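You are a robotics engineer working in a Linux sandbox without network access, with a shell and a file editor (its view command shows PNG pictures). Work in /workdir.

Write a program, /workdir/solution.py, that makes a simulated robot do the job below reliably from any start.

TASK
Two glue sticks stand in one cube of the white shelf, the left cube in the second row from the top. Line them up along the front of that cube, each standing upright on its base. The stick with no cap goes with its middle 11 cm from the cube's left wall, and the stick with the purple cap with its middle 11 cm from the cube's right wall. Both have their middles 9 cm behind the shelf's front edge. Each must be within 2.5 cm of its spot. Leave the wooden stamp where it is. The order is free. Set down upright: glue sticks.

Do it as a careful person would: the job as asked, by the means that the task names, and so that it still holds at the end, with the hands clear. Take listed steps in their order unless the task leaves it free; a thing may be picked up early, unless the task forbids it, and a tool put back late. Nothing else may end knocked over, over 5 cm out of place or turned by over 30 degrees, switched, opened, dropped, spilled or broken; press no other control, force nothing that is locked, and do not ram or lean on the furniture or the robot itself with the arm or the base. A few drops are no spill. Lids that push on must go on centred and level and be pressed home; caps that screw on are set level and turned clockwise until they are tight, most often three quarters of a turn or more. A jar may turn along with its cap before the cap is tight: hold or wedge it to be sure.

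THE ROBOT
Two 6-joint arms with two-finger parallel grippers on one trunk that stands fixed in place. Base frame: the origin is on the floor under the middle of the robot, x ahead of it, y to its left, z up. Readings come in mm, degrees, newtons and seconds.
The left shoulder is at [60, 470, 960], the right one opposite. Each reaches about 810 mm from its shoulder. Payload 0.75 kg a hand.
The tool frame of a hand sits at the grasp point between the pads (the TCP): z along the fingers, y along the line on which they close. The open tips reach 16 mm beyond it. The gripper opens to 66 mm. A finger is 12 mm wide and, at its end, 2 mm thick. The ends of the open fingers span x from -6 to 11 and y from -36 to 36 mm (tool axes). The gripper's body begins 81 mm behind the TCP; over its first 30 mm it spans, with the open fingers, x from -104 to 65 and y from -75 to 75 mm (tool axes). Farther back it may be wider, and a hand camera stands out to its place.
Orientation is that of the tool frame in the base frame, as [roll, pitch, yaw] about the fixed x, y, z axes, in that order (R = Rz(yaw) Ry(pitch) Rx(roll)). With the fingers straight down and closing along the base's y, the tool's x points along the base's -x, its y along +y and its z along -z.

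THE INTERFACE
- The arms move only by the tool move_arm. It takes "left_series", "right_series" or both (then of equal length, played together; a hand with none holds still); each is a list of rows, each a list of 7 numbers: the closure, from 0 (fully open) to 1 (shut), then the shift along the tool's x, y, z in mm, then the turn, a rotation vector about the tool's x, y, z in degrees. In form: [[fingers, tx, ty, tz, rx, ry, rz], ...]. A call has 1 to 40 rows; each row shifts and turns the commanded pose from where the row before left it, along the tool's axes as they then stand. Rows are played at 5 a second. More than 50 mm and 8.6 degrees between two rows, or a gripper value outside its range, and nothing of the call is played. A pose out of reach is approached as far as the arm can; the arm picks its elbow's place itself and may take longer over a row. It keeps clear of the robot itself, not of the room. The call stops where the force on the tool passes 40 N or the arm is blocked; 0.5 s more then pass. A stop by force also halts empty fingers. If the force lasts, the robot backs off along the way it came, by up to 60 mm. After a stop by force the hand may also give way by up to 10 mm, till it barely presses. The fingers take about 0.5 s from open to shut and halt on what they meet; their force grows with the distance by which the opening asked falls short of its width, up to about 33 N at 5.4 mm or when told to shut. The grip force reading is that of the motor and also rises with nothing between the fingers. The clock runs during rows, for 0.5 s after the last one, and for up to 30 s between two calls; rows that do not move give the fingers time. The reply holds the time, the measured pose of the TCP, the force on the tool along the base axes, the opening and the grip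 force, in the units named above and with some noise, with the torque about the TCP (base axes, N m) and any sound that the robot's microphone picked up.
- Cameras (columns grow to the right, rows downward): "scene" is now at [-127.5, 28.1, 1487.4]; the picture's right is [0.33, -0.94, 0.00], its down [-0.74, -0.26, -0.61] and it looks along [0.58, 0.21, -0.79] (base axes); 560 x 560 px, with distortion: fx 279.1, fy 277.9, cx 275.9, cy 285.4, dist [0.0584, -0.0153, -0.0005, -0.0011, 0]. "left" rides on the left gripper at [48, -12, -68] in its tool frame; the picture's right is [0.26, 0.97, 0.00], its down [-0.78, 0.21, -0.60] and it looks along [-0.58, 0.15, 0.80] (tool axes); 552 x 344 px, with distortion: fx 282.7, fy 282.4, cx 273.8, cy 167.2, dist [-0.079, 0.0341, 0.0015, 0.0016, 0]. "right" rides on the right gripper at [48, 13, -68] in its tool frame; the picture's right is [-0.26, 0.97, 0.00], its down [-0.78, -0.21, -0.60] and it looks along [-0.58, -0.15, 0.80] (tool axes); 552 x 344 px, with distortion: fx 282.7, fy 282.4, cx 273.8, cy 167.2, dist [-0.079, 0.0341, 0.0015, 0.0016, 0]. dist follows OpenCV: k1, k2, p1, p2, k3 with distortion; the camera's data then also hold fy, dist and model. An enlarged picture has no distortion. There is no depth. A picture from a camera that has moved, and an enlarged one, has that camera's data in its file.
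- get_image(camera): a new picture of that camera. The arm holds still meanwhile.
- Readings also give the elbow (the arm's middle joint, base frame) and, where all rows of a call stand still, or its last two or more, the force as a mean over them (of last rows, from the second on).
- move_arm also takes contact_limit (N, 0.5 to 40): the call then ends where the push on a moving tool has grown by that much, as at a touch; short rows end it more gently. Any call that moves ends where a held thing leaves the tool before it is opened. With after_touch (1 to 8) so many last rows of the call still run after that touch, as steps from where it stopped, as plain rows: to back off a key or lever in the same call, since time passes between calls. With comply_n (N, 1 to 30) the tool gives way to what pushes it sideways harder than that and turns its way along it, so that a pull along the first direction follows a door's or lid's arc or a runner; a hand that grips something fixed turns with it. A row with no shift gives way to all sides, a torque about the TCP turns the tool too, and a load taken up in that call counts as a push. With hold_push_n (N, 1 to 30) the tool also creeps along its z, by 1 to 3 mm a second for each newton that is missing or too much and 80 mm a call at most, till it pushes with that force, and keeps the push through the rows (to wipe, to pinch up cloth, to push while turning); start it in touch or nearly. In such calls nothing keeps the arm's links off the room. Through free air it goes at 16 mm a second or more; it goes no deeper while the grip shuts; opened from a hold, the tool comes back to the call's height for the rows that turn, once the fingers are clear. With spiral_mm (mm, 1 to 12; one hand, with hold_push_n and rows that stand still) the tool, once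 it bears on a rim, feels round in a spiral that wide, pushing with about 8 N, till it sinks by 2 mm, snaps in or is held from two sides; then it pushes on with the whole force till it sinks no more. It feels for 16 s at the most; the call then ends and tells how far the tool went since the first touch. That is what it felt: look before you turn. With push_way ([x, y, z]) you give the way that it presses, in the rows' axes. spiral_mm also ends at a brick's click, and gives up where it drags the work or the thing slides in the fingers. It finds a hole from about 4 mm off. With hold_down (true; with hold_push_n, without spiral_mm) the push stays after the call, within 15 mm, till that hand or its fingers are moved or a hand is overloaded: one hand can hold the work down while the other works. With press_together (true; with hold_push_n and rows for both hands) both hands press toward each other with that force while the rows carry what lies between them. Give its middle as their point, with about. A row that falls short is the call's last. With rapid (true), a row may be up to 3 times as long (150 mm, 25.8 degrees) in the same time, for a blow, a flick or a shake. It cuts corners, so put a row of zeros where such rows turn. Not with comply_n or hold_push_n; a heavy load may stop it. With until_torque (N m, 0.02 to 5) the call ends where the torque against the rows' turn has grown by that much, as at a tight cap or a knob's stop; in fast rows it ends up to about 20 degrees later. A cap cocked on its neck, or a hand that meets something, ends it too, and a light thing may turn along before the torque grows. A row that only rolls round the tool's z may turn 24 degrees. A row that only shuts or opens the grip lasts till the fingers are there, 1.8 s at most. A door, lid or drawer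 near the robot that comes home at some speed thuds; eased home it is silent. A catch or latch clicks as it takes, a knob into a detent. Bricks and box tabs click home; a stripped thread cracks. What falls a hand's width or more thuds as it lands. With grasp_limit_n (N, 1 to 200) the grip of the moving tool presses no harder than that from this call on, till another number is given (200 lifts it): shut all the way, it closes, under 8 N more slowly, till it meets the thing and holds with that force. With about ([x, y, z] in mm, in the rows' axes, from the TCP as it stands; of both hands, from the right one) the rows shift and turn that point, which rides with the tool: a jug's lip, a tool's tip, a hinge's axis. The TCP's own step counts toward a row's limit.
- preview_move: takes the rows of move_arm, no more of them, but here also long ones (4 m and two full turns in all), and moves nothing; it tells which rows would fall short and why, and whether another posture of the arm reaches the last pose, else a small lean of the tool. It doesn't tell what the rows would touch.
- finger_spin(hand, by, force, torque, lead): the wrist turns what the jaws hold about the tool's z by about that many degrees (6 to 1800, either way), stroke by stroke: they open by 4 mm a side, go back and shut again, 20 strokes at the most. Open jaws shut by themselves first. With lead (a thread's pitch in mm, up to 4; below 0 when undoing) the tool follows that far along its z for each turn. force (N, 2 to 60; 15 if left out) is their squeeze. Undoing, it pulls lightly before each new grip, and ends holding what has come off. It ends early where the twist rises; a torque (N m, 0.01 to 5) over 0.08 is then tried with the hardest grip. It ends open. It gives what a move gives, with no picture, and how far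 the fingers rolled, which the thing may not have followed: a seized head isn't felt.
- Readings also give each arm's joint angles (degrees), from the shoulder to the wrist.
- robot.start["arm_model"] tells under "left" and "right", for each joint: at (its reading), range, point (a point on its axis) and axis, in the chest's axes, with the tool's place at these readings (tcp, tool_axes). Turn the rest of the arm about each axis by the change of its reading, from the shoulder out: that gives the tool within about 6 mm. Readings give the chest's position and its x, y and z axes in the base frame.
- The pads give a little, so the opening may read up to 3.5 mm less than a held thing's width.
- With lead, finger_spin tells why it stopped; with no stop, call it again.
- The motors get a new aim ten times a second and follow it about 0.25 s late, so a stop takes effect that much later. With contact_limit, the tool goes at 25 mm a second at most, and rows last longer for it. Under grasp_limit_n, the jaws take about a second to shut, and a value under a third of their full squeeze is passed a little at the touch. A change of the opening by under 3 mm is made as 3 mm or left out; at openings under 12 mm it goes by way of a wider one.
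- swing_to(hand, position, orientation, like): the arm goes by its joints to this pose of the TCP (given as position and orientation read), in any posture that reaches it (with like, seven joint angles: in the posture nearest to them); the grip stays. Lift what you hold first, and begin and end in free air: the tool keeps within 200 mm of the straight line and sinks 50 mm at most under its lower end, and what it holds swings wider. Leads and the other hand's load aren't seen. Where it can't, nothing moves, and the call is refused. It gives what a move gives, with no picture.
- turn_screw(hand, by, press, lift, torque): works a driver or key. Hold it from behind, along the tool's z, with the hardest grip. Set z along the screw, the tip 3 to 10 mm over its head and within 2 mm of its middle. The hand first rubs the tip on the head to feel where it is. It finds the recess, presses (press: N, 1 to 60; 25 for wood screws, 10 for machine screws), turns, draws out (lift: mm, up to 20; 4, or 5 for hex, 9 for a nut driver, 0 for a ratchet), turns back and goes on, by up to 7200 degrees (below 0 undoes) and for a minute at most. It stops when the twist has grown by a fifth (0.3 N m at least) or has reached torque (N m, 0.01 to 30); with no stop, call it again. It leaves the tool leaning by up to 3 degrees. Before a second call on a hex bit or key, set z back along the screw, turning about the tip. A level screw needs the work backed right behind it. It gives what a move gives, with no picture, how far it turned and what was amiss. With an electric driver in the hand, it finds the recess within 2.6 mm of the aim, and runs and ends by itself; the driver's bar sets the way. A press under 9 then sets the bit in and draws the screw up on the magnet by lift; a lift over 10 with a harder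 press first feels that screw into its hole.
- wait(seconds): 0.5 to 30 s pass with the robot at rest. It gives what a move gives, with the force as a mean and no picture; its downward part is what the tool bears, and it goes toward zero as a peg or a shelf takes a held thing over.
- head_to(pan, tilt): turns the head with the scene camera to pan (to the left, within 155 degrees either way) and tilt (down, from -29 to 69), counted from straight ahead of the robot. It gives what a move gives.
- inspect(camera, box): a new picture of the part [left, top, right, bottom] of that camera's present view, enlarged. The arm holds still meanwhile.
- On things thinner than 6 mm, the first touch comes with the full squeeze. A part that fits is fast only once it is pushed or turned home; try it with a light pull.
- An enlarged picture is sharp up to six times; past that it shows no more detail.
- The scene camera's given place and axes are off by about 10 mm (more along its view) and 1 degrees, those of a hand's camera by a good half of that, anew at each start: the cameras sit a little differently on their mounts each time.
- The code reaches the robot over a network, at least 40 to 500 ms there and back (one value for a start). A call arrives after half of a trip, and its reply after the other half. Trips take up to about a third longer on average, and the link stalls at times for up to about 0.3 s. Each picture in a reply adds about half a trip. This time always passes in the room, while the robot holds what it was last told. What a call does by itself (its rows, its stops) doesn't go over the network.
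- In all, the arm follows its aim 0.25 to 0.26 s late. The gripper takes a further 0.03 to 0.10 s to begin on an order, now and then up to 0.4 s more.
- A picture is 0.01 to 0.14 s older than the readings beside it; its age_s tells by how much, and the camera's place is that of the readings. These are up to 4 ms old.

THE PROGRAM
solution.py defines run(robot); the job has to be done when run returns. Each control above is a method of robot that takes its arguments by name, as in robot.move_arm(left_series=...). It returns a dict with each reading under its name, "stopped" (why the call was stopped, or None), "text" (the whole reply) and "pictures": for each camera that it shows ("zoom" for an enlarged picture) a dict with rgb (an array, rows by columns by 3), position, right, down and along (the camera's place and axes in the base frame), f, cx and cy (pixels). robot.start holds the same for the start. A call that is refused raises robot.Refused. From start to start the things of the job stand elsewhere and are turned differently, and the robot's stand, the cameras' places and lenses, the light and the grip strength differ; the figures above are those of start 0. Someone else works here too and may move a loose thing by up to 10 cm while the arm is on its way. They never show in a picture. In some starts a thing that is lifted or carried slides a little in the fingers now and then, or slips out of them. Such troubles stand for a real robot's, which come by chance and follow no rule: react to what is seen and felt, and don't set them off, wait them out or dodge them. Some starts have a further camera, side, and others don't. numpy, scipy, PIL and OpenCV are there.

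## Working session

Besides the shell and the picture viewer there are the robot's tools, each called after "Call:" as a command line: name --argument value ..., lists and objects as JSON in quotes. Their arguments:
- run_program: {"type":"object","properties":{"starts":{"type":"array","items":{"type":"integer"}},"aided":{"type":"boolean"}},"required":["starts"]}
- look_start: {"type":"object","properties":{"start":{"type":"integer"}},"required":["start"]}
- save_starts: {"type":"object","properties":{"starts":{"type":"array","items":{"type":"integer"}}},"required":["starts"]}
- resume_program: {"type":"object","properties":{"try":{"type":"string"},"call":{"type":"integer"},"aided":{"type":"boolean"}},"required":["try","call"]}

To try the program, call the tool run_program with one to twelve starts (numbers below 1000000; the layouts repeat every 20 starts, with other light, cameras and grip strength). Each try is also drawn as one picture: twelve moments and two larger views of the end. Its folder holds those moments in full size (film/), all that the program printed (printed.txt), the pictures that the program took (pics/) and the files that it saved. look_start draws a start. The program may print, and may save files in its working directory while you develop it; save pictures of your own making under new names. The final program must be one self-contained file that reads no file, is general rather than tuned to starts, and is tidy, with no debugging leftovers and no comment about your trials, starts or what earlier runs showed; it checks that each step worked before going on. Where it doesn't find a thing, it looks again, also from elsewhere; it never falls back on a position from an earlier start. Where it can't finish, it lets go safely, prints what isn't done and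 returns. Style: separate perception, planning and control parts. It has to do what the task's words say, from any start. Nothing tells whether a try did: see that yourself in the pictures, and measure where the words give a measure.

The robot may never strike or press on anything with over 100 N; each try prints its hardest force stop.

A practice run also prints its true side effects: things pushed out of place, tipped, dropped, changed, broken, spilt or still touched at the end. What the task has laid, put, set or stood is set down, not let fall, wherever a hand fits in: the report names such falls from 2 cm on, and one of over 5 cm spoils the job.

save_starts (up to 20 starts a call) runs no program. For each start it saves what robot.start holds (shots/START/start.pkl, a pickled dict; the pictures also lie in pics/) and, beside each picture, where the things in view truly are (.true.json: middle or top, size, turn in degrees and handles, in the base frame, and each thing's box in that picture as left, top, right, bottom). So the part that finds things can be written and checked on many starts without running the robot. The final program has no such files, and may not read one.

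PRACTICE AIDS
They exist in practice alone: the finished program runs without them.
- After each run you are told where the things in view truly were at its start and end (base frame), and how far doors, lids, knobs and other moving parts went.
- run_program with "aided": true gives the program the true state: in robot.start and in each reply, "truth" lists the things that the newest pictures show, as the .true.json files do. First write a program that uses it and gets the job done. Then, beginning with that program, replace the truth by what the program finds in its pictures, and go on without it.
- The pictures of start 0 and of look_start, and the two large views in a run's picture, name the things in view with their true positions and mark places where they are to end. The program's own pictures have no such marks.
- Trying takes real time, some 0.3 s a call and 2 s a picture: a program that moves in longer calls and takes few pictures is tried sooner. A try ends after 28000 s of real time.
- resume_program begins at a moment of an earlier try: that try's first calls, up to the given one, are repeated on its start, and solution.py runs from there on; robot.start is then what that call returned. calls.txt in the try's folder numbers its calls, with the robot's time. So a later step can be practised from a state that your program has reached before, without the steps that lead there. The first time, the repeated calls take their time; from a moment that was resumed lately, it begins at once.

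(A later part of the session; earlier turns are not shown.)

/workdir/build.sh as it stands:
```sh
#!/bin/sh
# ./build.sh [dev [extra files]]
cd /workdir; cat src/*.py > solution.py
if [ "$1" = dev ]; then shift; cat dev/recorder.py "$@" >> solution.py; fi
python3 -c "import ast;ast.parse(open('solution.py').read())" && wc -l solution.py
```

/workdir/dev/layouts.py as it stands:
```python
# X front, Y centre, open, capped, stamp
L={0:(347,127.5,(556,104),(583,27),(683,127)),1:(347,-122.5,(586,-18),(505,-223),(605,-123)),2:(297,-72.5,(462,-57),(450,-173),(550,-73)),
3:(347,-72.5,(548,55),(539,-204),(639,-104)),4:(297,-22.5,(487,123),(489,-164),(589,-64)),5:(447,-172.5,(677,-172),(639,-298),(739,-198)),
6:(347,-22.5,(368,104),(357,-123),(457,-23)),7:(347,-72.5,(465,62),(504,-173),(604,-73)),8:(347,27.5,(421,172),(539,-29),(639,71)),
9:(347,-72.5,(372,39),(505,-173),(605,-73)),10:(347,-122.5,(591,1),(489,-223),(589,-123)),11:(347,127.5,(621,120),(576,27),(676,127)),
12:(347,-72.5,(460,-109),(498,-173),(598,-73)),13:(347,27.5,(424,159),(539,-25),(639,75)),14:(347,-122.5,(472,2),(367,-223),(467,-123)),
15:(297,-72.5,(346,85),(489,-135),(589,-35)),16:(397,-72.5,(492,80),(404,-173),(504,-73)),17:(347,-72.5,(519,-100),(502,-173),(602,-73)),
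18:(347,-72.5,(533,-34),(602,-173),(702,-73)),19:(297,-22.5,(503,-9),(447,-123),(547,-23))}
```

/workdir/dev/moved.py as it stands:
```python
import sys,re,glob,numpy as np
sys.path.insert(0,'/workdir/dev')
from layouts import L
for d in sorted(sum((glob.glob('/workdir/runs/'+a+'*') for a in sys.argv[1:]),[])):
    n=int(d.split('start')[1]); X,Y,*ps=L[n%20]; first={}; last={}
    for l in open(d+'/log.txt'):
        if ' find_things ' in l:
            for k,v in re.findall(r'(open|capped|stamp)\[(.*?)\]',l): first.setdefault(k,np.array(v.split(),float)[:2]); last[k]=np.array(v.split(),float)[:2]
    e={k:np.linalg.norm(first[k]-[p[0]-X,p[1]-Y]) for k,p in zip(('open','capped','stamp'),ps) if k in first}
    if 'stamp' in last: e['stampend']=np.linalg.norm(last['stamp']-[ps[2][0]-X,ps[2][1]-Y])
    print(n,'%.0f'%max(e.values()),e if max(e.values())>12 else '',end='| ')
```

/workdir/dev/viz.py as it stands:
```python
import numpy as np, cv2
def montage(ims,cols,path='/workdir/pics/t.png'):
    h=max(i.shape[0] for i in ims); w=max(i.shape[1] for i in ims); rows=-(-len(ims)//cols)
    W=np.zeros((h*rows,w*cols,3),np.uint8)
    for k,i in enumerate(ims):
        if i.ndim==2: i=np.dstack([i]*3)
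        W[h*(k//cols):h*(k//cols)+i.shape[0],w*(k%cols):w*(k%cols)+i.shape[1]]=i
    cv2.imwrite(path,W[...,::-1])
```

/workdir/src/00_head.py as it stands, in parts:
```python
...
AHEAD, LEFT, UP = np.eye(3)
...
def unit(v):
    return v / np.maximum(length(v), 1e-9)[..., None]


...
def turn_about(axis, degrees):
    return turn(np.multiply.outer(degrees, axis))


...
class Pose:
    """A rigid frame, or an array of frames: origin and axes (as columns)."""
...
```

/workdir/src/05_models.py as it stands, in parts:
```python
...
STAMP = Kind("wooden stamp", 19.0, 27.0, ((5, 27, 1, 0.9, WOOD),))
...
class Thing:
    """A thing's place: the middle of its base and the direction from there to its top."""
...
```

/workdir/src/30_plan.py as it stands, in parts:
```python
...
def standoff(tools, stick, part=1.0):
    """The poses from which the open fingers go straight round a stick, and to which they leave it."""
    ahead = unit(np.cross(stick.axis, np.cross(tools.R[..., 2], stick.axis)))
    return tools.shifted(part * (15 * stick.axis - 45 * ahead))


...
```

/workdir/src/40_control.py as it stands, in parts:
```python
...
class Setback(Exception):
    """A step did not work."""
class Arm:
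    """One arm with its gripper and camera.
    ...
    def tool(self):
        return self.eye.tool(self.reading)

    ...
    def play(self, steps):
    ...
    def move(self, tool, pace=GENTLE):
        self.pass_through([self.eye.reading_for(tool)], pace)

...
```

Call:
run_program --starts '[66,67,68,69,70,71,72,73]'

```text
start 66: the program ran to its end; ended at 150 s after 108 calls; force stops 0; side effects: none; picture: runs/013_start66/film.png
truly, at the start (base frame, mm): glue stick middle [368.0, 104.0, 784.0], turned 177.0 degrees; second left craft shelf cube top [539.0, -23.0, 743.0], turned -90.0 degrees; glue stick middle [357.0, -123.0, 784.0], turned -90.0 degrees; glue cap middle [357.0, -123.0, 813.0], turned -90.0 degrees; glue stick knob middle [357.0, -123.0, 747.0], turned to -0.0 degrees (shut 0.0, open 1800.0); food box middle [439.0, -378.0, 1126.0], turned -90.0 degrees; glue middle [368.0, 104.0, 811.0], slid to 8.0 (shut 0.0, open 20.0); lid middle [439.0, -378.0, 1155.0], turned -90.0 degrees; star stamp middle [457.0, -23.0, 756.0], turned -90.0 degrees; glue stick knob middle [368.0, 104.0, 747.0], turned to 720.0 degrees (shut 0.0, open 1800.0); construction paper middle [454.0, -370.0, 743.0], its own corners [[372.0, -260.0, 743.0], [384.0, -488.0, 743.0], [536.0, -481.0, 743.0], [524.0, -252.0, 743.0]], 100% lying open; construction paper middle [461.0, -375.0, 743.0], its own corners [[393.0, -255.0, 743.0], [377.0, -484.0, 743.0], [529.0, -495.0, 743.0], [545.0, -266.0, 743.0]], 100% lying open; construction paper middle [468.0, -380.0, 744.0], its own corners [[390.0, -267.0, 744.0], [394.0, -496.0, 744.0], [546.0, -493.0, 744.0], [542.0, -264.0, 744.0]], 100% lying open; construction paper middle [475.0, -385.0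, 744.0], its own corners [[414.0, -262.0, 744.0], [385.0, -490.0, 744.0], [536.0, -508.0, 744.0], [564.0, -280.0, 744.0]], 100% lying open
truly, at the end (base frame, mm): glue stick middle [436.0, 41.0, 784.0], turned 147.0 degrees; second left craft shelf cube top [539.0, -23.0, 743.0], turned -90.0 degrees; glue stick middle [436.0, -79.0, 784.0], turned -80.0 degrees; food box middle [439.0, -378.0, 1126.0], turned -90.0 degrees; lid middle [439.0, -378.0, 1155.0], turned -90.0 degrees; glue cap middle [436.0, -79.0, 813.0], turned -80.0 degrees; construction paper middle [454.0, -370.0, 743.0], its own corners [[372.0, -260.0, 743.0], [384.0, -488.0, 743.0], [536.0, -481.0, 743.0], [524.0, -252.0, 743.0]], 100% lying open; glue middle [436.0, 41.0, 811.0], slid to 8.0 (shut 0.0, open 20.0); construction paper middle [461.0, -375.0, 743.0], its own corners [[393.0, -255.0, 743.0], [377.0, -484.0, 743.0], [529.0, -495.0, 743.0], [545.0, -266.0, 743.0]], 100% lying open; glue stick knob middle [436.0, -79.0, 747.0], turned to 0.0 degrees (shut 0.0, open 1800.0); construction paper middle [468.0, -380.0, 744.0], its own corners [[390.0, -267.0, 744.0], [394.0, -496.0, 744.0], [546.0, -493.0, 744.0], [542.0, -264.0, 744.0]], 100% lying open; tall glass middle [467.0, 42.0, 1170.0], turned -84.0 degrees; construction paper middle [475.0, -385.0, 744.0], its own corners [[414.0, -262.0, 744.0], [385.0, -490.0, 744.0], [536.0, -508.0, 744.0], [564.0, -280.0, 744.0]], 100% lying open
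truly, parts that move: glue stick knob turns from 0 (shut) to 1800 (open) degrees: -0 at the start, -0 to -0 on the way, 0 at the end; glue slides from 0 (shut) to 20 (open) mm: 8 at the start, 8 to 8 on the way, 8 at the end; glue stick knob turns from 0 (shut) to 1800 (open) degrees: 720 at the start, 720 to 720 on the way, 720 at the end; glue stick knob turns from 0 (shut) to 1800 (open) degrees: -0 at the start, -0 to -0 on the way, -0 at the end; glue stick knob turns from 0 (shut) to 1800 (open) degrees: -0 at the start, -0 to -0 on the way, -0 at the end; glue stick knob turns from 0 (shut) to 1800 (open) degrees: -0 at the start, -0 to -0 on the way, -0 at the end; glue stick knob turns from 0 (shut) to 1800 (open) degrees: -0 at the start, -0 to -0 on the way, -0 at the end; glue stick knob turns from 0 (shut) to 1800 (open) degrees: -0 at the start, -0 to -0 on the way, -0 at the end
Both glue sticks stand on their spots.
calls 108 cpu 23

start 67: the program ran to its end; ended at 143 s after 101 calls; force stops 0; side effects: none; picture: runs/013_start67/film.png
truly, at the start (base frame, mm): glue stick middle [465.0, 62.0, 784.0], turned 157.0 degrees; second left craft shelf cube top [539.0, -73.0, 743.0], turned -90.0 degrees; glue stick middle [504.0, -173.0, 784.0], turned -90.0 degrees; tall glass middle [467.0, -8.0, 1170.0], turned -84.0 degrees; glue cap middle [504.0, -173.0, 813.0], turned -90.0 degrees; art brush middle [475.0, -28.0, 1222.0], turned -67.0 degrees; food box middle [439.0, -428.0, 1126.0], turned -90.0 degrees; art brush middle [485.0, -20.0, 1222.0], turned -35.0 degrees; art brush middle [480.0, 7.0, 1220.0], turned 11.0 degrees; art brush middle [489.0, -3.0, 1222.0], turned 13.0 degrees; lid middle [439.0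, -428.0, 1155.0], turned -90.0 degrees; glue stick knob middle [504.0, -173.0, 747.0], turned to -0.0 degrees (shut 0.0, open 1800.0); glue middle [465.0, 62.0, 811.0], slid to 8.0 (shut 0.0, open 20.0); glue stick knob middle [465.0, 62.0, 747.0], turned to 720.0 degrees (shut 0.0, open 1800.0); ball of yarn middle [595.0, -427.0, 1135.0], turned -89.0 degrees; construction paper middle [454.0, -420.0, 743.0], its own corners [[372.0, -310.0, 743.0], [384.0, -538.0, 743.0], [536.0, -531.0, 743.0], [524.0, -302.0, 743.0]], 100% lying open
truly, at the end (base frame, mm): glue stick middle [436.0, -10.0, 784.0], turned 137.0 degrees; second left craft shelf cube top [539.0, -73.0, 743.0], turned -90.0 degrees; glue stick middle [438.0, -130.0, 784.0], turned -90.0 degrees; food box middle [439.0, -428.0, 1126.0], turned -90.0 degrees; glue cap middle [438.0, -130.0, 813.0], turned -90.0 degrees; lid middle [439.0, -428.0, 1155.0], turned -90.0 degrees; glue stick knob middle [438.0, -130.0, 747.0], turned to -0.0 degrees (shut 0.0, open 1800.0); glue middle [436.0, -10.0, 811.0], slid to 8.0 (shut 0.0, open 20.0); construction paper middle [454.0, -420.0, 743.0], its own corners [[372.0, -310.0, 743.0], [384.0, -538.0, 743.0], [536.0, -531.0, 743.0], [524.0, -302.0, 743.0]], 100% lying open; construction paper middle [461.0, -425.0, 743.0], its own corners [[393.0, -305.0, 743.0], [377.0, -534.0, 743.0], [529.0, -545.0, 743.0], [545.0, -316.0, 743.0]], 100% lying open; tall glass middle [467.0, -8.0, 1170.0], turned -84.0 degrees; construction paper middle [468.0, -430.0, 744.0], its own corners [[390.0, -317.0, 744.0], [394.0, -546.0, 744.0], [546.0, -543.0, 744.0], [542.0, -314.0, 744.0]], 100% lying open
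truly, parts that move: glue stick knob turns from 0 (shut) to 1800 (open) degrees: -0 at the start, -0 to -0 on the way, -0 at the end; glue slides from 0 (shut) to 20 (open) mm: 8 at the start, 8 to 8 on the way, 8 at the end; glue stick knob turns from 0 (shut) to 1800 (open) degrees: 720 at the start, 720 to 720 on the way, 720 at the end; glue stick knob turns from 0 (shut) to 1800 (open) degrees: -0 at the start, -0 to 720 on the way, -0 at the end; glue stick knob turns from 0 (shut) to 1800 (open) degrees: 0 at the start, 0 to 0 on the way, 0 at the end; glue stick knob turns from 0 (shut) to 1800 (open) degrees: 0 at the start, 0 to 0 on the way, 0 at the end; glue stick knob turns from 0 (shut) to 1800 (open) degrees: 0 at the start, 0 to 0 on the way, 0 at the end; glue stick knob turns from 0 (shut) to 1800 (open) degrees: 0 at the start, 0 to 0 on the way, 0 at the end
Both glue sticks stand on their spots.
calls 101 cpu 26

start 68: the program ran to its end; ended at 174 s after 106 calls; force stops 0; side effects: none; picture: runs/013_start68/film.png
truly, at the start (base frame, mm): glue stick middle [421.0, 172.0, 784.0], turned -103.0 degrees; second left craft shelf cube top [539.0, 28.0, 743.0], turned -90.0 degrees; glue stick middle [539.0, -29.0, 784.0], turned -90.0 degrees; food box middle [439.0, -327.0, 1126.0], turned -90.0 degrees; tall glass middle [467.0, 92.0, 1170.0], turned -84.0 degrees; lid middle [439.0, -327.0, 1155.0], turned -90.0 degrees; glue cap middle [539.0, -29.0, 813.0], turned -90.0 degrees; art brush middle [475.0, 73.0, 1222.0], turned -67.0 degrees; art brush middle [485.0, 80.0, 1222.0], turned -35.0 degrees; art brush middle [480.0, 107.0, 1220.0], turned 11.0 degrees; art brush middle [489.0, 97.0, 1222.0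], turned 13.0 degrees; glue stick knob middle [539.0, -29.0, 747.0], turned to -0.0 degrees (shut 0.0, open 1800.0); construction paper middle [454.0, -320.0, 743.0], its own corners [[372.0, -210.0, 743.0], [384.0, -438.0, 743.0], [536.0, -431.0, 743.0], [524.0, -202.0, 743.0]], 100% lying open; construction paper middle [461.0, -325.0, 743.0], its own corners [[393.0, -205.0, 743.0], [377.0, -434.0, 743.0], [529.0, -444.0, 743.0], [545.0, -216.0, 743.0]], 100% lying open; construction paper middle [468.0, -330.0, 744.0], its own corners [[390.0, -217.0, 744.0], [394.0, -446.0, 744.0], [546.0, -443.0, 744.0], [542.0, -214.0, 744.0]], 100% lying open; glue stick knob middle [421.0, 172.0, 747.0], turned to 720.0 degrees (shut 0.0, open 1800.0)
truly, at the end (base frame, mm): glue stick middle [442.0, 87.0, 784.0], turned -132.0 degrees; second left craft shelf cube top [539.0, 28.0, 743.0], turned -90.0 degrees; glue stick middle [441.0, -29.0, 784.0], turned -93.0 degrees; food box middle [439.0, -327.0, 1126.0], turned -90.0 degrees; lid middle [439.0, -327.0, 1155.0], turned -90.0 degrees; glue middle [442.0, 87.0, 811.0], slid to 8.0 (shut 0.0, open 20.0); tall glass middle [467.0, 92.0, 1170.0], turned -84.0 degrees; construction paper middle [454.0, -320.0, 743.0], its own corners [[372.0, -210.0, 743.0], [384.0, -438.0, 743.0], [536.0, -431.0, 743.0], [524.0, -202.0, 743.0]], 100% lying open; construction paper middle [461.0, -325.0, 743.0], its own corners [[393.0, -205.0, 743.0], [377.0, -434.0, 743.0], [529.0, -444.0, 743.0], [545.0, -216.0, 743.0]], 100% lying open; construction paper middle [468.0, -330.0, 744.0], its own corners [[390.0, -217.0, 744.0], [394.0, -446.0, 744.0], [546.0, -443.0, 744.0], [542.0, -214.0, 744.0]], 100% lying open; construction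 paper middle [475.0, -335.0, 744.0], its own corners [[414.0, -212.0, 744.0], [385.0, -440.0, 744.0], [536.0, -458.0, 744.0], [564.0, -230.0, 744.0]], 100% lying open; glue stick knob middle [442.0, 87.0, 747.0], turned to 720.2 degrees (shut 0.0, open 1800.0); glue cap middle [441.0, -29.0, 813.0], turned -93.0 degrees; art brush middle [480.0, 107.0, 1220.0], turned 11.0 degrees
truly, parts that move: glue stick knob turns from 0 (shut) to 1800 (open) degrees: -0 at the start, -0 to -0 on the way, -0 at the end; glue stick knob turns from 0 (shut) to 1800 (open) degrees: 720 at the start, 720 to 720 on the way, 720 at the end; glue stick knob turns from 0 (shut) to 1800 (open) degrees: 720 at the start, 720 to 720.2 on the way, 720.2 at the end; glue slides from 0 (shut) to 20 (open) mm: 8 at the start, 8 to 8 on the way, 8 at the end; glue stick knob turns from 0 (shut) to 1800 (open) degrees: 720 at the start, 720 to 720 on the way, 720 at the end; glue stick knob turns from 0 (shut) to 1800 (open) degrees: 720 at the start, 720 to 720 on the way, 720 at the end; glue stick knob turns from 0 (shut) to 1800 (open) degrees: 720 at the start, 720 to 720 on the way, 720 at the end; glue stick knob turns from 0 (shut) to 1800 (open) degrees: 720 at the start, 720 to 720 on the way, 720 at the end
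Both glue sticks stand on their spots.
calls 106 cpu 21

start 69: the program ran to its end; ended at 148 s after 97 calls; force stops 0; side effects: none; picture: runs/013_start69/film.png
truly, at the start (base frame, mm): glue stick middle [372.0, 39.0, 784.0], turned -17.0 degrees; second left craft shelf cube top [539.0, -73.0, 743.0], turned -90.0 degrees; glue stick middle [505.0, -173.0, 784.0], turned -90.0 degrees; glue cap middle [505.0, -173.0, 813.0], turned -90.0 degrees; lid middle [439.0, -428.0, 1155.0], turned -90.0 degrees; glue middle [372.0, 39.0, 811.0], slid to 8.0 (shut 0.0, open 20.0); glue stick knob middle [505.0, -173.0, 747.0], turned to -0.0 degrees (shut 0.0, open 1800.0); glue stick knob middle [372.0, 39.0, 747.0], turned to 720.0 degrees (shut 0.0, open 1800.0); construction paper middle [454.0, -420.0, 743.0], its own corners [[372.0, -310.0, 743.0], [384.0, -538.0, 743.0], [536.0, -531.0, 743.0], [524.0, -302.0, 743.0]], 100% lying open; construction paper middle [461.0, -425.0, 743.0], its own corners [[393.0, -305.0, 743.0], [377.0, -534.0, 743.0], [529.0, -545.0, 743.0], [545.0, -316.0, 743.0]], 100% lying open; construction paper middle [468.0, -430.0, 744.0], its own corners [[390.0, -317.0, 744.0], [394.0, -546.0, 744.0], [546.0, -543.0, 744.0], [542.0, -314.0, 744.0]], 100% lying open; construction paper middle [475.0, -435.0, 744.0], its own corners [[414.0, -312.0, 744.0], [385.0, -540.0, 744.0], [536.0, -558.0, 744.0], [564.0, -330.0, 744.0]], 100% lying open; star stamp middle [605.0, -73.0, 756.0], turned -90.0 degrees
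truly, at the end (base frame, mm): glue stick middle [440.0, -13.0, 784.0], turned -27.0 degrees; second left craft shelf cube top [539.0, -73.0, 743.0], turned -90.0 degrees; glue stick middle [438.0, -130.0, 784.0], turned -90.0 degrees; food box middle [439.0, -428.0, 1126.0], turned -90.0 degrees; glue cap middle [438.0, -130.0, 813.0], turned -90.0 degrees; lid middle [439.0, -428.0, 1155.0], turned -90.0 degrees; glue stick knob middle [438.0, -130.0, 747.0], turned to 0.0 degrees (shut 0.0, open 1800.0); construction paper middle [454.0, -420.0, 743.0], its own corners [[372.0, -310.0, 743.0], [384.0, -538.0, 743.0], [536.0, -531.0, 743.0], [524.0, -302.0, 743.0]], 100% lying open; glue middle [440.0, -13.0, 811.0], slid to 8.0 (shut 0.0, open 20.0); construction paper middle [461.0, -425.0, 743.0], its own corners [[393.0, -305.0, 743.0], [377.0, -534.0, 743.0], [529.0, -545.0, 743.0], [545.0, -316.0, 743.0]], 100% lying open; construction paper middle [468.0, -430.0, 744.0], its own corners [[390.0, -317.0, 744.0], [394.0, -546.0, 744.0], [546.0, -543.0, 744.0], [542.0, -314.0, 744.0]], 100% lying open; tall glass middle [467.0, -8.0, 1170.0], turned -84.0 degrees
truly, parts that move: glue slides from 0 (shut) to 20 (open) mm: 8 at the start, 8 to 8 on the way, 8 at the end; glue stick knob turns from 0 (shut) to 1800 (open) degrees: -0 at the start, -0 to -0 on the way, -0 at the end; glue stick knob turns from 0 (shut) to 1800 (open) degrees: 720 at the start, 720 to 720 on the way, 720 at the end; glue stick knob turns from 0 (shut) to 1800 (open) degrees: 720 at the start, 0 to 720 on the way, 0 at the end; glue stick knob turns from 0 (shut) to 1800 (open) degrees: -0 at the start, -0 to -0 on the way, -0 at the end; glue stick knob turns from 0 (shut)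 to 1800 (open) degrees: -0 at the start, -0 to -0 on the way, -0 at the end; glue stick knob turns from 0 (shut) to 1800 (open) degrees: -0 at the start, -0 to -0 on the way, -0 at the end; glue stick knob turns from 0 (shut) to 1800 (open) degrees: -0 at the start, -0 to -0 on the way, -0 at the end
Both glue sticks stand on their spots.
calls 97 cpu 20

start 70: the program ran to its end; ended at 150 s after 101 calls; force stops 0; side effects: none; picture: runs/013_start70/film.png
truly, at the start (base frame, mm): glue stick middle [591.0, 1.0, 784.0], turned -63.0 degrees; second left craft shelf cube top [539.0, -123.0, 743.0], turned -90.0 degrees; glue stick middle [489.0, -223.0, 784.0], turned -90.0 degrees; tall glass middle [467.0, -58.0, 1170.0], turned -84.0 degrees; glue cap middle [489.0, -223.0, 813.0], turned -90.0 degrees; art brush middle [475.0, -78.0, 1222.0], turned -67.0 degrees; art brush middle [485.0, -70.0, 1222.0], turned -35.0 degrees; art brush middle [480.0, -43.0, 1220.0], turned 11.0 degrees; art brush middle [489.0, -53.0, 1222.0], turned 13.0 degrees; food box middle [439.0, -478.0, 1126.0], turned -90.0 degrees; glue stick knob middle [489.0, -223.0, 747.0], turned to -0.0 degrees (shut 0.0, open 1800.0); lid middle [439.0, -478.0, 1155.0], turned -90.0 degrees; star stamp middle [589.0, -123.0, 756.0], turned -90.0 degrees; construction paper middle [454.0, -470.0, 743.0], its own corners [[372.0, -360.0, 743.0], [384.0, -588.0, 743.0], [536.0, -581.0, 743.0], [524.0, -352.0, 743.0]], 100% lying open; construction paper middle [461.0, -475.0, 743.0], its own corners [[393.0, -355.0, 743.0], [377.0, -584.0, 743.0], [529.0, -595.0, 743.0], [545.0, -366.0, 743.0]], 100% lying open; ball of yarn middle [595.0, -477.0, 1135.0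], turned -89.0 degrees
truly, at the end (base frame, mm): glue stick middle [438.0, -62.0, 784.0], turned -93.0 degrees; second left craft shelf cube top [539.0, -123.0, 743.0], turned -90.0 degrees; glue stick middle [437.0, -179.0, 784.0], turned -90.0 degrees; glue cap middle [437.0, -179.0, 813.0], turned -90.0 degrees; food box middle [439.0, -478.0, 1126.0], turned -90.0 degrees; glue stick knob middle [437.0, -179.0, 747.0], turned to 0.0 degrees (shut 0.0, open 1800.0); lid middle [439.0, -478.0, 1155.0], turned -90.0 degrees; glue middle [438.0, -62.0, 811.0], slid to 8.0 (shut 0.0, open 20.0); tall glass middle [467.0, -58.0, 1170.0], turned -84.0 degrees; glue stick knob middle [438.0, -62.0, 747.0], turned to 720.0 degrees (shut 0.0, open 1800.0); construction paper middle [454.0, -470.0, 743.0], its own corners [[372.0, -360.0, 743.0], [384.0, -588.0, 743.0], [536.0, -581.0, 743.0], [524.0, -352.0, 743.0]], 100% lying open
truly, parts that move: glue stick knob turns from 0 (shut) to 1800 (open) degrees: -0 at the start, -0 to 720 on the way, 720 at the end; glue slides from 0 (shut) to 20 (open) mm: 8 at the start, 8 to 8 on the way, 8 at the end; glue stick knob turns from 0 (shut) to 1800 (open) degrees: -0 at the start, -0 to -0 on the way, -0 at the end; glue stick knob turns from 0 (shut) to 1800 (open) degrees: 720 at the start, 720 to 720 on the way, 720 at the end; glue stick knob turns from 0 (shut) to 1800 (open) degrees: 0 at the start, 0 to 0 on the way, 0 at the end; glue stick knob turns from 0 (shut) to 1800 (open) degrees: 720 at the start, 720 to 720 on the way, 720 at the end
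Both glue sticks stand on their spots.
calls 101 cpu 21

start 71: the program ran to its end; ended at 160 s after 105 calls; force stops 0; side effects: none; picture: runs/013_start71/film.png
truly, at the start (base frame, mm): glue stick middle [621.0, 120.0, 784.0], turned 72.0 degrees; second left craft shelf cube top [539.0, 128.0, 743.0], turned -90.0 degrees; glue stick middle [576.0, 27.0, 784.0], turned -90.0 degrees; tall glass middle [467.0, 192.0, 1170.0], turned -84.0 degrees; construction paper middle [475.0, -235.0, 744.0], its own corners [[414.0, -112.0, 744.0], [385.0, -340.0, 744.0], [536.0, -358.0, 744.0], [564.0, -130.0, 744.0]], 100% lying open; construction paper middle [468.0, -230.0, 744.0], its own corners [[390.0, -117.0, 744.0], [394.0, -346.0, 744.0], [546.0, -343.0, 744.0], [542.0, -114.0, 744.0]], 100% lying open; construction paper middle [461.0, -225.0, 743.0], its own corners [[393.0, -105.0, 743.0], [377.0, -334.0, 743.0], [529.0, -344.0, 743.0], [545.0, -116.0, 743.0]], 100% lying open; construction paper middle [454.0, -220.0, 743.0], its own corners [[372.0, -110.0, 743.0], [384.0, -338.0, 743.0], [536.0, -331.0, 743.0], [524.0, -102.0, 743.0]], 100% lying open; food box middle [439.0, -227.0, 1126.0], turned -90.0 degrees; art brush middle [475.0, 173.0, 1222.0], turned -67.0 degrees; lid middle [439.0, -227.0, 1155.0], turned -90.0 degrees; art brush middle [480.0, 207.0, 1220.0], turned 11.0 degrees; art brush middle [485.0, 180.0, 1222.0], turned -35.0 degrees; art brush middle [489.0, 197.0, 1222.0], turned 13.0 degrees; glue cap middle [576.0, 27.0, 813.0], turned -90.0 degrees; glue middle [621.0, 120.0, 811.0], slid to 8.0 (shut 0.0, open 20.0)
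truly, at the end (base frame, mm): glue stick middle [442.0, 185.0, 784.0], turned 92.0 degrees; second left craft shelf cube top [539.0, 128.0, 743.0], turned -90.0 degrees; glue stick middle [441.0, 67.0, 784.0], turned -85.0 degrees; food box middle [439.0, -227.0, 1126.0], turned -90.0 degrees; lid middle [439.0, -227.0, 1155.0], turned -90.0 degrees; glue middle [442.0, 185.0, 811.0], slid to 8.0 (shut 0.0, open 20.0); tall glass middle [467.0, 192.0, 1170.0], turned -84.0 degrees; glue stick knob middle [442.0, 185.0, 747.0], turned to 720.1 degrees (shut 0.0, open 1800.0); glue cap middle [441.0, 67.0, 813.0], turned -85.0 degrees; construction paper middle [454.0, -220.0, 743.0], its own corners [[372.0, -110.0, 743.0], [384.0, -338.0, 743.0], [536.0, -331.0, 743.0], [524.0, -102.0, 743.0]], 100% lying open; art brush middle [480.0, 207.0, 1220.0], turned 11.0 degrees; construction paper middle [461.0, -225.0, 743.0], its own corners [[393.0, -105.0, 743.0], [377.0, -334.0, 743.0], [529.0, -344.0, 743.0], [545.0, -116.0, 743.0]], 100% lying open; art brush middle [475.0, 173.0, 1222.0], turned -67.0 degrees; construction paper middle [468.0, -230.0, 744.0], its own corners [[390.0, -117.0, 744.0], [394.0, -346.0, 744.0], [546.0, -343.0, 744.0], [542.0, -114.0, 744.0]], 100% lying open; art brush middle [489.0, 197.0, 1222.0], turned 13.0 degrees; art brush middle [485.0, 180.0, 1222.0], turned -35.0 degrees
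truly, parts that move: glue slides from 0 (shut) to 20 (open) mm: 8 at the start, 8 to 8 on the way, 8 at the end; glue stick knob turns from 0 (shut) to 1800 (open) degrees: -0 at the start, -0 to 720.1 on the way, 720.1 at the end; glue stick knob turns from 0 (shut) to 1800 (open) degrees: -0 at the start, -0 to -0 on the way, -0 at the end; glue stick knob turns from 0 (shut) to 1800 (open) degrees: 720 at the start, 720 to 720 on the way, 720 at the end; glue stick knob turns from 0 (shut) to 1800 (open) degrees: 0 at the start, 0 to 0 on the way, 0 at the end; glue stick knob turns from 0 (shut) to 1800 (open) degrees: -0 at the start, -0 to -0 on the way, -0 at the end; glue stick knob turns from 0 (shut) to 1800 (open) degrees: -0 at the start, -0 to -0 on the way, -0 at the end; glue stick knob turns from 0 (shut) to 1800 (open) degrees: -0 at the start, -0 to -0 on the way, -0 at the end
Both glue sticks stand on their spots.
calls 105 cpu 21

start 72: the program ran to its end; ended at 145 s after 100 calls; force stops 0; side effects: none; picture: runs/013_start72/film.png
truly, at the start (base frame, mm): glue stick middle [460.0, -109.0, 784.0], turned 145.0 degrees; second left craft shelf cube top [539.0, -73.0, 743.0], turned -90.0 degrees; glue stick middle [498.0, -173.0, 784.0], turned -90.0 degrees; glue middle [460.0, -109.0, 811.0], slid to 8.0 (shut 0.0, open 20.0); glue stick knob middle [460.0, -109.0, 747.0], turned to 720.0 degrees (shut 0.0, open 1800.0); tall glass middle [467.0, -8.0, 1170.0], turned -84.0 degrees; glue cap middle [498.0, -173.0, 813.0], turned -90.0 degrees; art brush middle [475.0, -28.0, 1222.0], turned -67.0 degrees; glue stick knob middle [498.0, -173.0, 747.0], turned to -0.0 degrees (shut 0.0, open 1800.0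); art brush middle [480.0, 7.0, 1220.0], turned 11.0 degrees; art brush middle [489.0, -3.0, 1222.0], turned 13.0 degrees; food box middle [439.0, -428.0, 1126.0], turned -90.0 degrees; star stamp middle [598.0, -73.0, 756.0], turned -90.0 degrees; lid middle [439.0, -428.0, 1155.0], turned -90.0 degrees; construction paper middle [454.0, -420.0, 743.0], its own corners [[372.0, -310.0, 743.0], [384.0, -538.0, 743.0], [536.0, -531.0, 743.0], [524.0, -302.0, 743.0]], 100% lying open; construction paper middle [461.0, -425.0, 743.0], its own corners [[393.0, -305.0, 743.0], [377.0, -534.0, 743.0], [529.0, -545.0, 743.0], [545.0, -316.0, 743.0]], 100% lying open
truly, at the end (base frame, mm): glue stick middle [438.0, -14.0, 784.0], turned 146.0 degrees; second left craft shelf cube top [539.0, -73.0, 743.0], turned -90.0 degrees; glue stick middle [437.0, -130.0, 784.0], turned -80.0 degrees; food box middle [439.0, -428.0, 1126.0], turned -90.0 degrees; glue cap middle [437.0, -130.0, 813.0], turned -80.0 degrees; lid middle [439.0, -428.0, 1155.0], turned -90.0 degrees; glue stick knob middle [437.0, -130.0, 747.0], turned to 0.0 degrees (shut 0.0, open 1800.0); construction paper middle [454.0, -420.0, 743.0], its own corners [[372.0, -310.0, 743.0], [384.0, -538.0, 743.0], [536.0, -531.0, 743.0], [524.0, -302.0, 743.0]], 100% lying open; construction paper middle [461.0, -425.0, 743.0], its own corners [[393.0, -305.0, 743.0], [377.0, -534.0, 743.0], [529.0, -545.0, 743.0], [545.0, -316.0, 743.0]], 100% lying open; glue middle [438.0, -14.0, 811.0], slid to 8.0 (shut 0.0, open 20.0); construction paper middle [468.0, -430.0, 744.0], its own corners [[390.0, -317.0, 744.0], [394.0, -546.0, 744.0], [546.0, -543.0, 744.0], [542.0, -314.0, 744.0]], 100% lying open; construction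 paper middle [475.0, -435.0, 744.0], its own corners [[414.0, -312.0, 744.0], [385.0, -540.0, 744.0], [536.0, -558.0, 744.0], [564.0, -330.0, 744.0]], 100% lying open
truly, parts that move: glue slides from 0 (shut) to 20 (open) mm: 8 at the start, 8 to 8 on the way, 8 at the end; glue stick knob turns from 0 (shut) to 1800 (open) degrees: 720 at the start, 720 to 720 on the way, 720 at the end; glue stick knob turns from 0 (shut) to 1800 (open) degrees: -0 at the start, -0 to -0 on the way, -0 at the end; glue stick knob turns from 0 (shut) to 1800 (open) degrees: 720 at the start, 720 to 720 on the way, 720 at the end; glue stick knob turns from 0 (shut) to 1800 (open) degrees: 720 at the start, 720 to 720 on the way, 720 at the end; glue stick knob turns from 0 (shut) to 1800 (open) degrees: 720 at the start, 720 to 720 on the way, 720 at the end; glue stick knob turns from 0 (shut) to 1800 (open) degrees: 720 at the start, 720 to 720 on the way, 720 at the end; glue stick knob turns from 0 (shut) to 1800 (open) degrees: 720 at the start, 720 to 720 on the way, 720 at the end
Both glue sticks stand on their spots.
calls 100 cpu 24

start 73: the program ran to its end; ended at 148 s after 106 calls; force stops 0; side effects: none; picture: runs/013_start73/film.png
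truly, at the start (base frame, mm): glue stick middle [424.0, 159.0, 784.0], turned -141.0 degrees; second left craft shelf cube top [539.0, 27.0, 743.0], turned -90.0 degrees; glue stick middle [539.0, -25.0, 784.0], turned -90.0 degrees; tall glass middle [467.0, 92.0, 1170.0], turned -84.0 degrees; lid middle [439.0, -328.0, 1155.0], turned -90.0 degrees; glue cap middle [539.0, -25.0, 813.0], turned -90.0 degrees; glue middle [424.0, 159.0, 811.0], slid to 8.0 (shut 0.0, open 20.0); glue stick knob middle [539.0, -25.0, 747.0], turned to -0.0 degrees (shut 0.0, open 1800.0); glue stick knob middle [424.0, 159.0, 747.0], turned to 720.0 degrees (shut 0.0, open 1800.0); construction paper middle [454.0, -320.0, 743.0], its own corners [[372.0, -210.0, 743.0], [384.0, -438.0, 743.0], [536.0, -431.0, 743.0], [524.0, -202.0, 743.0]], 100% lying open; construction paper middle [461.0, -325.0, 743.0], its own corners [[393.0, -205.0, 743.0], [377.0, -434.0, 743.0], [529.0, -445.0, 743.0], [545.0, -216.0, 743.0]], 100% lying open; construction paper middle [468.0, -330.0, 744.0], its own corners [[390.0, -217.0, 744.0], [394.0, -446.0, 744.0], [546.0, -443.0, 744.0], [542.0, -214.0, 744.0]], 100% lying open; construction paper middle [475.0, -335.0, 744.0], its own corners [[414.0, -212.0, 744.0], [385.0, -440.0, 744.0], [536.0, -458.0, 744.0], [564.0, -230.0, 744.0]], 100% lying open
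truly, at the end (base frame, mm): glue stick middle [440.0, 83.0, 784.0], turned 179.0 degrees; second left craft shelf cube top [539.0, 27.0, 743.0], turned -90.0 degrees; glue stick middle [437.0, -31.0, 784.0], turned -91.0 degrees; lid middle [439.0, -328.0, 1155.0], turned -90.0 degrees; glue middle [440.0, 83.0, 811.0], slid to 8.0 (shut 0.0, open 20.0); construction paper middle [454.0, -320.0, 743.0], its own corners [[372.0, -210.0, 743.0], [384.0, -438.0, 743.0], [536.0, -431.0, 743.0], [524.0, -202.0, 743.0]], 100% lying open; construction paper middle [461.0, -325.0, 743.0], its own corners [[393.0, -205.0, 743.0], [377.0, -434.0, 743.0], [529.0, -445.0, 743.0], [545.0, -216.0, 743.0]], 100% lying open; tall glass middle [467.0, 92.0, 1170.0], turned -84.0 degrees; construction paper middle [468.0, -330.0, 744.0], its own corners [[390.0, -217.0, 744.0], [394.0, -446.0, 744.0], [546.0, -443.0, 744.0], [542.0, -214.0, 744.0]], 100% lying open; construction paper middle [475.0, -335.0, 744.0], its own corners [[414.0, -212.0, 744.0], [385.0, -440.0, 744.0], [536.0, -458.0, 744.0], [564.0, -230.0, 744.0]], 100% lying open; glue cap middle [437.0, -31.0, 813.0], turned -91.0 degrees; glue stick knob middle [440.0, 83.0, 747.0], turned to 720.0 degrees (shut 0.0, open 1800.0)
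truly, parts that move: glue slides from 0 (shut) to 20 (open) mm: 8 at the start, 8 to 8 on the way, 8 at the end; glue stick knob turns from 0 (shut) to 1800 (open) degrees: -0 at the start, -0 to -0 on the way, -0 at the end; glue stick knob turns from 0 (shut) to 1800 (open) degrees: 720 at the start, 720 to 720 on the way, 720 at the end; glue stick knob turns from 0 (shut) to 1800 (open) degrees: 720 at the start, 720 to 720 on the way, 720 at the end; glue stick knob turns from 0 (shut) to 1800 (open) degrees: 0 at the start, 0 to 0 on the way, 0 at the end; glue stick knob turns from 0 (shut) to 1800 (open) degrees: 0 at the start, 0 to 0 on the way, 0 at the end; glue stick knob turns from 0 (shut) to 1800 (open) degrees: 0 at the start, 0 to 0 on the way, 0 at the end; glue stick knob turns from 0 (shut) to 1800 (open) degrees: 0 at the start, 0 to 0 on the way, 0 at the end
Both glue sticks stand on their spots.
calls 106 cpu 23
```

```bash
cd /workdir && python3 dev/summ.py 013; python3 dev/moved.py 013; cp -r src keep/src_v3
```

```text
013_start66 cube 350 -25 s322 e15 e15 L70ocs L68ocs 
  #16 r c(11,-102)>(90,-59) c0.02 o50 h-10 p45 aim[0 0 2] aim[0 0 2] w17.7 ih(2 -0.5 1 t0)g20 ih(2 -0.6 1 t0)g21 ih(2 -0.6 1 t0)g2 L73ocs 
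  #63 r o(22,128)>(90,59) c0.03 o50 h40 p37 aim[ 4 -2  3] aim[ 3 -3  3] w17.7 ih(3 -0.3 -3 t0)g13 ih(3 -0.4 -3 t0)g20 ih(3 -0.4 -3 t0)g3 L76ocs
013_start67 cube 352 -70 s362 e11 L55ocs L60ocs 
  #16 r c(158,-101)>(90,-59) c0.03 o50 h-30 p37 aim[ 0 -3  1] aim[ 0 -2  1] w17.4 ih(2 0.1 0 t0)g20 ih(2 0.2 0 t0)g18 ih(2 0.3 1 t0)g0 L60ocs 
  #56 r o(121,137)>(90,59) c0.13 o36 h40 p31 aim[-2 -6  0] aim[-2 -5  1] w18.0 ih(1 -0.5 1 t0)g22 ih(1 -0.4 1 t0)g27 ih(1 -0.4 1 t0)g0 L63ocs
013_start68 cube 345 39 s209 e12 L56ocs L50ocs 
  #16 l o(75,146)>(90,59) c0.13 o36 h70 p37 aim[-3 -2  1] aim[-3 -3  1] w18.1 ih(2 0.7 -1 t0)g18 ih(2 0.7 -4 t0)g17 ih(2 0.7 -4 t0)g0 L60ocs 
  #59 l c(193,-57)>(90,-59) c0.04 o50 h-20 p45 aim[-2 -1 -1] aim[-2 -1  0] w17.0 e9 ih(1 0.5 0 t4)g20 ih(1 0.7 0 t4)g25 ih(2 0.6 0 t4)g0 L63ocs e9
013_start69 cube 352 -71 s217 e11 e11 L60ocs L60ocs 
  #16 r c(160,-103)>(90,-59) c0.03 o50 h-30 p37 aim[-2  2  2] aim[-2  2  3] w17.8 ih(1 0.1 1 t0)g18 ih(1 0.2 1 t0)g17 ih(1 0.4 1 t0)g2 L61ocs 
  #55 r o(26,113)>(90,59) c0.02 o50 h30 p45 aim[-2 -1  0] aim[-2 -1  1] w17.9 ih(1 -0.1 1 t0)g16 ih(1 -0.1 1 t0)g20 ih(1 -0.1 1 t0)g1 L58ocs
013_start70 cube 342 -125 s210 e11 L60ocs e13 L64ocs 
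  #16 r c(144,-101)>(90,-59) c0.03 o50 h-30 p37 aim[0 0 3] aim[0 0 4] w18.0 ih(1 -0.7 -0 t0)g18 ih(1 -0.7 0 t0)g20 ih(1 -0.6 -0 t0)g3 L65ocs 
  #54 r o(248,125)>(90,59) c0.21 o50 h30 p25 e10 aim[-1 -3  3] aim[-1 -3  4] w17.3 e10 ih(2 -0.7 1 t0)g22 ih(2 -0.4 1 t0)g23 ih(2 -0.5 1 t0)g2 L65ocs
013_start71 cube 343 125 s274 L60ocs e13 L53oc 
  #16 l c(232,-100)>(90,-59) c0.05 o50 h-20 p37 aim[-5  0 -1] aim[-4  0  1] w17.4 ih(2 0.4 0 t0)g20 ih(3 0.3 0 t0)g24 ih(3 0.4 0 t0)g-0 e9 L64ocs 
  #58 l o(277,-8)>(90,59) c0.07 o50 h0 p31 nohover aim[-6  1 -1] aim[-7  1  0] w17.7 ih(2 0.5 -0 t0)g21 ih(1 0.5 -0 t0)g21 ih(1 0.5 -0 t0)g0 e10 L62ocs
013_start72 cube 351 -75 s294 e14 e10 L64ocs L57ocs 
  #16 r o(114,-37)>(90,59) c0.01 o50 h10 p45 aim[0 2 2] aim[0 2 2] w17.8 ih(1 0.1 1 t0)g17 ih(1 0.1 1 t0)g19 ih(1 0.3 1 t0)g2 L68ocs 
  #54 r c(153,-100)>(90,-59) c0.03 o50 h-30 p45 aim[-1  0  1] aim[ 0 -1  2] w17.8 ih(0 -0.4 0 t0)g16 ih(1 -0.4 1 t0)g23 ih(1 -0.4 1 t0)g1 L68ocs
013_start73 cube 349 32 s310 e12 L52ocs L44ocs 
  #16 l c(196,-52)>(90,-59) c0.02 o50 h-20 p37 aim[-3 -1  0] aim[-4 -1  0] w17.2 e13 ih(2 -0.1 -4 t0)g14 ih(2 -0.1 -4 t0)g22 ih(3 -0.1 -4 t0)g-0 L56ocs 
  #61 l o(78,132)>(90,59) c0.05 o50 h60 p37 aim[-4  1  1] aim[-4  0  1] w17.5 ih(2 -0.1 -0 t0)g19 ih(2 -0.1 -0 t0)g24 ih(2 -0.1 -0 t0)g0 L58ocs e10
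66 3 | 67 3 | 68 3 | 69 3 | 70 3 | 71 5 | 72 3 | 73 3 | 
```

```bash
cd /workdir && cat > dev/f_drop.py <<'E'

# ---- fault: the stick falls out of the fingers during the first carries ----
import os as _os
_TILT = float(_os.environ.get('TILT', 0))
_follow = Arm.follow; _state = dict(n=0)
def _faulty(s, poses, pace):
    if s.holding:
        _state['n'] += 1
        rnd = np.random.default_rng(int(abs(s.robot.start['left_ft_force'][0] * 100 + s.robot.start['right_position'][1] * 10)) + _state['n'])
        if _state['n'] in _WHEN:
            _follow(s, poses[:int(rnd.integers(20, 90))], pace)
            if _TILT:
                axis = turn_about(UP, rnd.uniform(0, 360)) @ AHEAD
                s.move(Pose(s.tool.p, turn_about(axis, _TILT) @ s.tool.R))
            step = list(s.tool.R.T @ unit(poses[-1].p - poses[0].p) * 5)
            s.robot.move_arm(**{s.hand + '_series': [[1, *step, 0, 0, 0], [0.2, *step, 0, 0, 0], [0.2, *step, 0, 0, 0]] + [[0.2, 0, 0, 0, 0, 0, 0]] * 3})
            back = list(s.tool.R.T @ (standoff(s.tool, Thing(STAMP, np.zeros(3), UP)).p - s.tool.p) / 3)
            s.robot.move_arm(**{s.hand + '_series': [[0.2, *back, 0, 0, 0]] * 3})
            s.play(np.zeros((5, 6)))
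            raise Setback('(injected) the thing left the tool')
    _follow(s, poses, pace)
Arm.follow = _faulty
E
printf '_WHEN = (1, 3); _TILT = 0\n' > /tmp/o.py; ./build.sh dev dev/f_drop.py /tmp/o.py
```

```text
1319 solution.py
```

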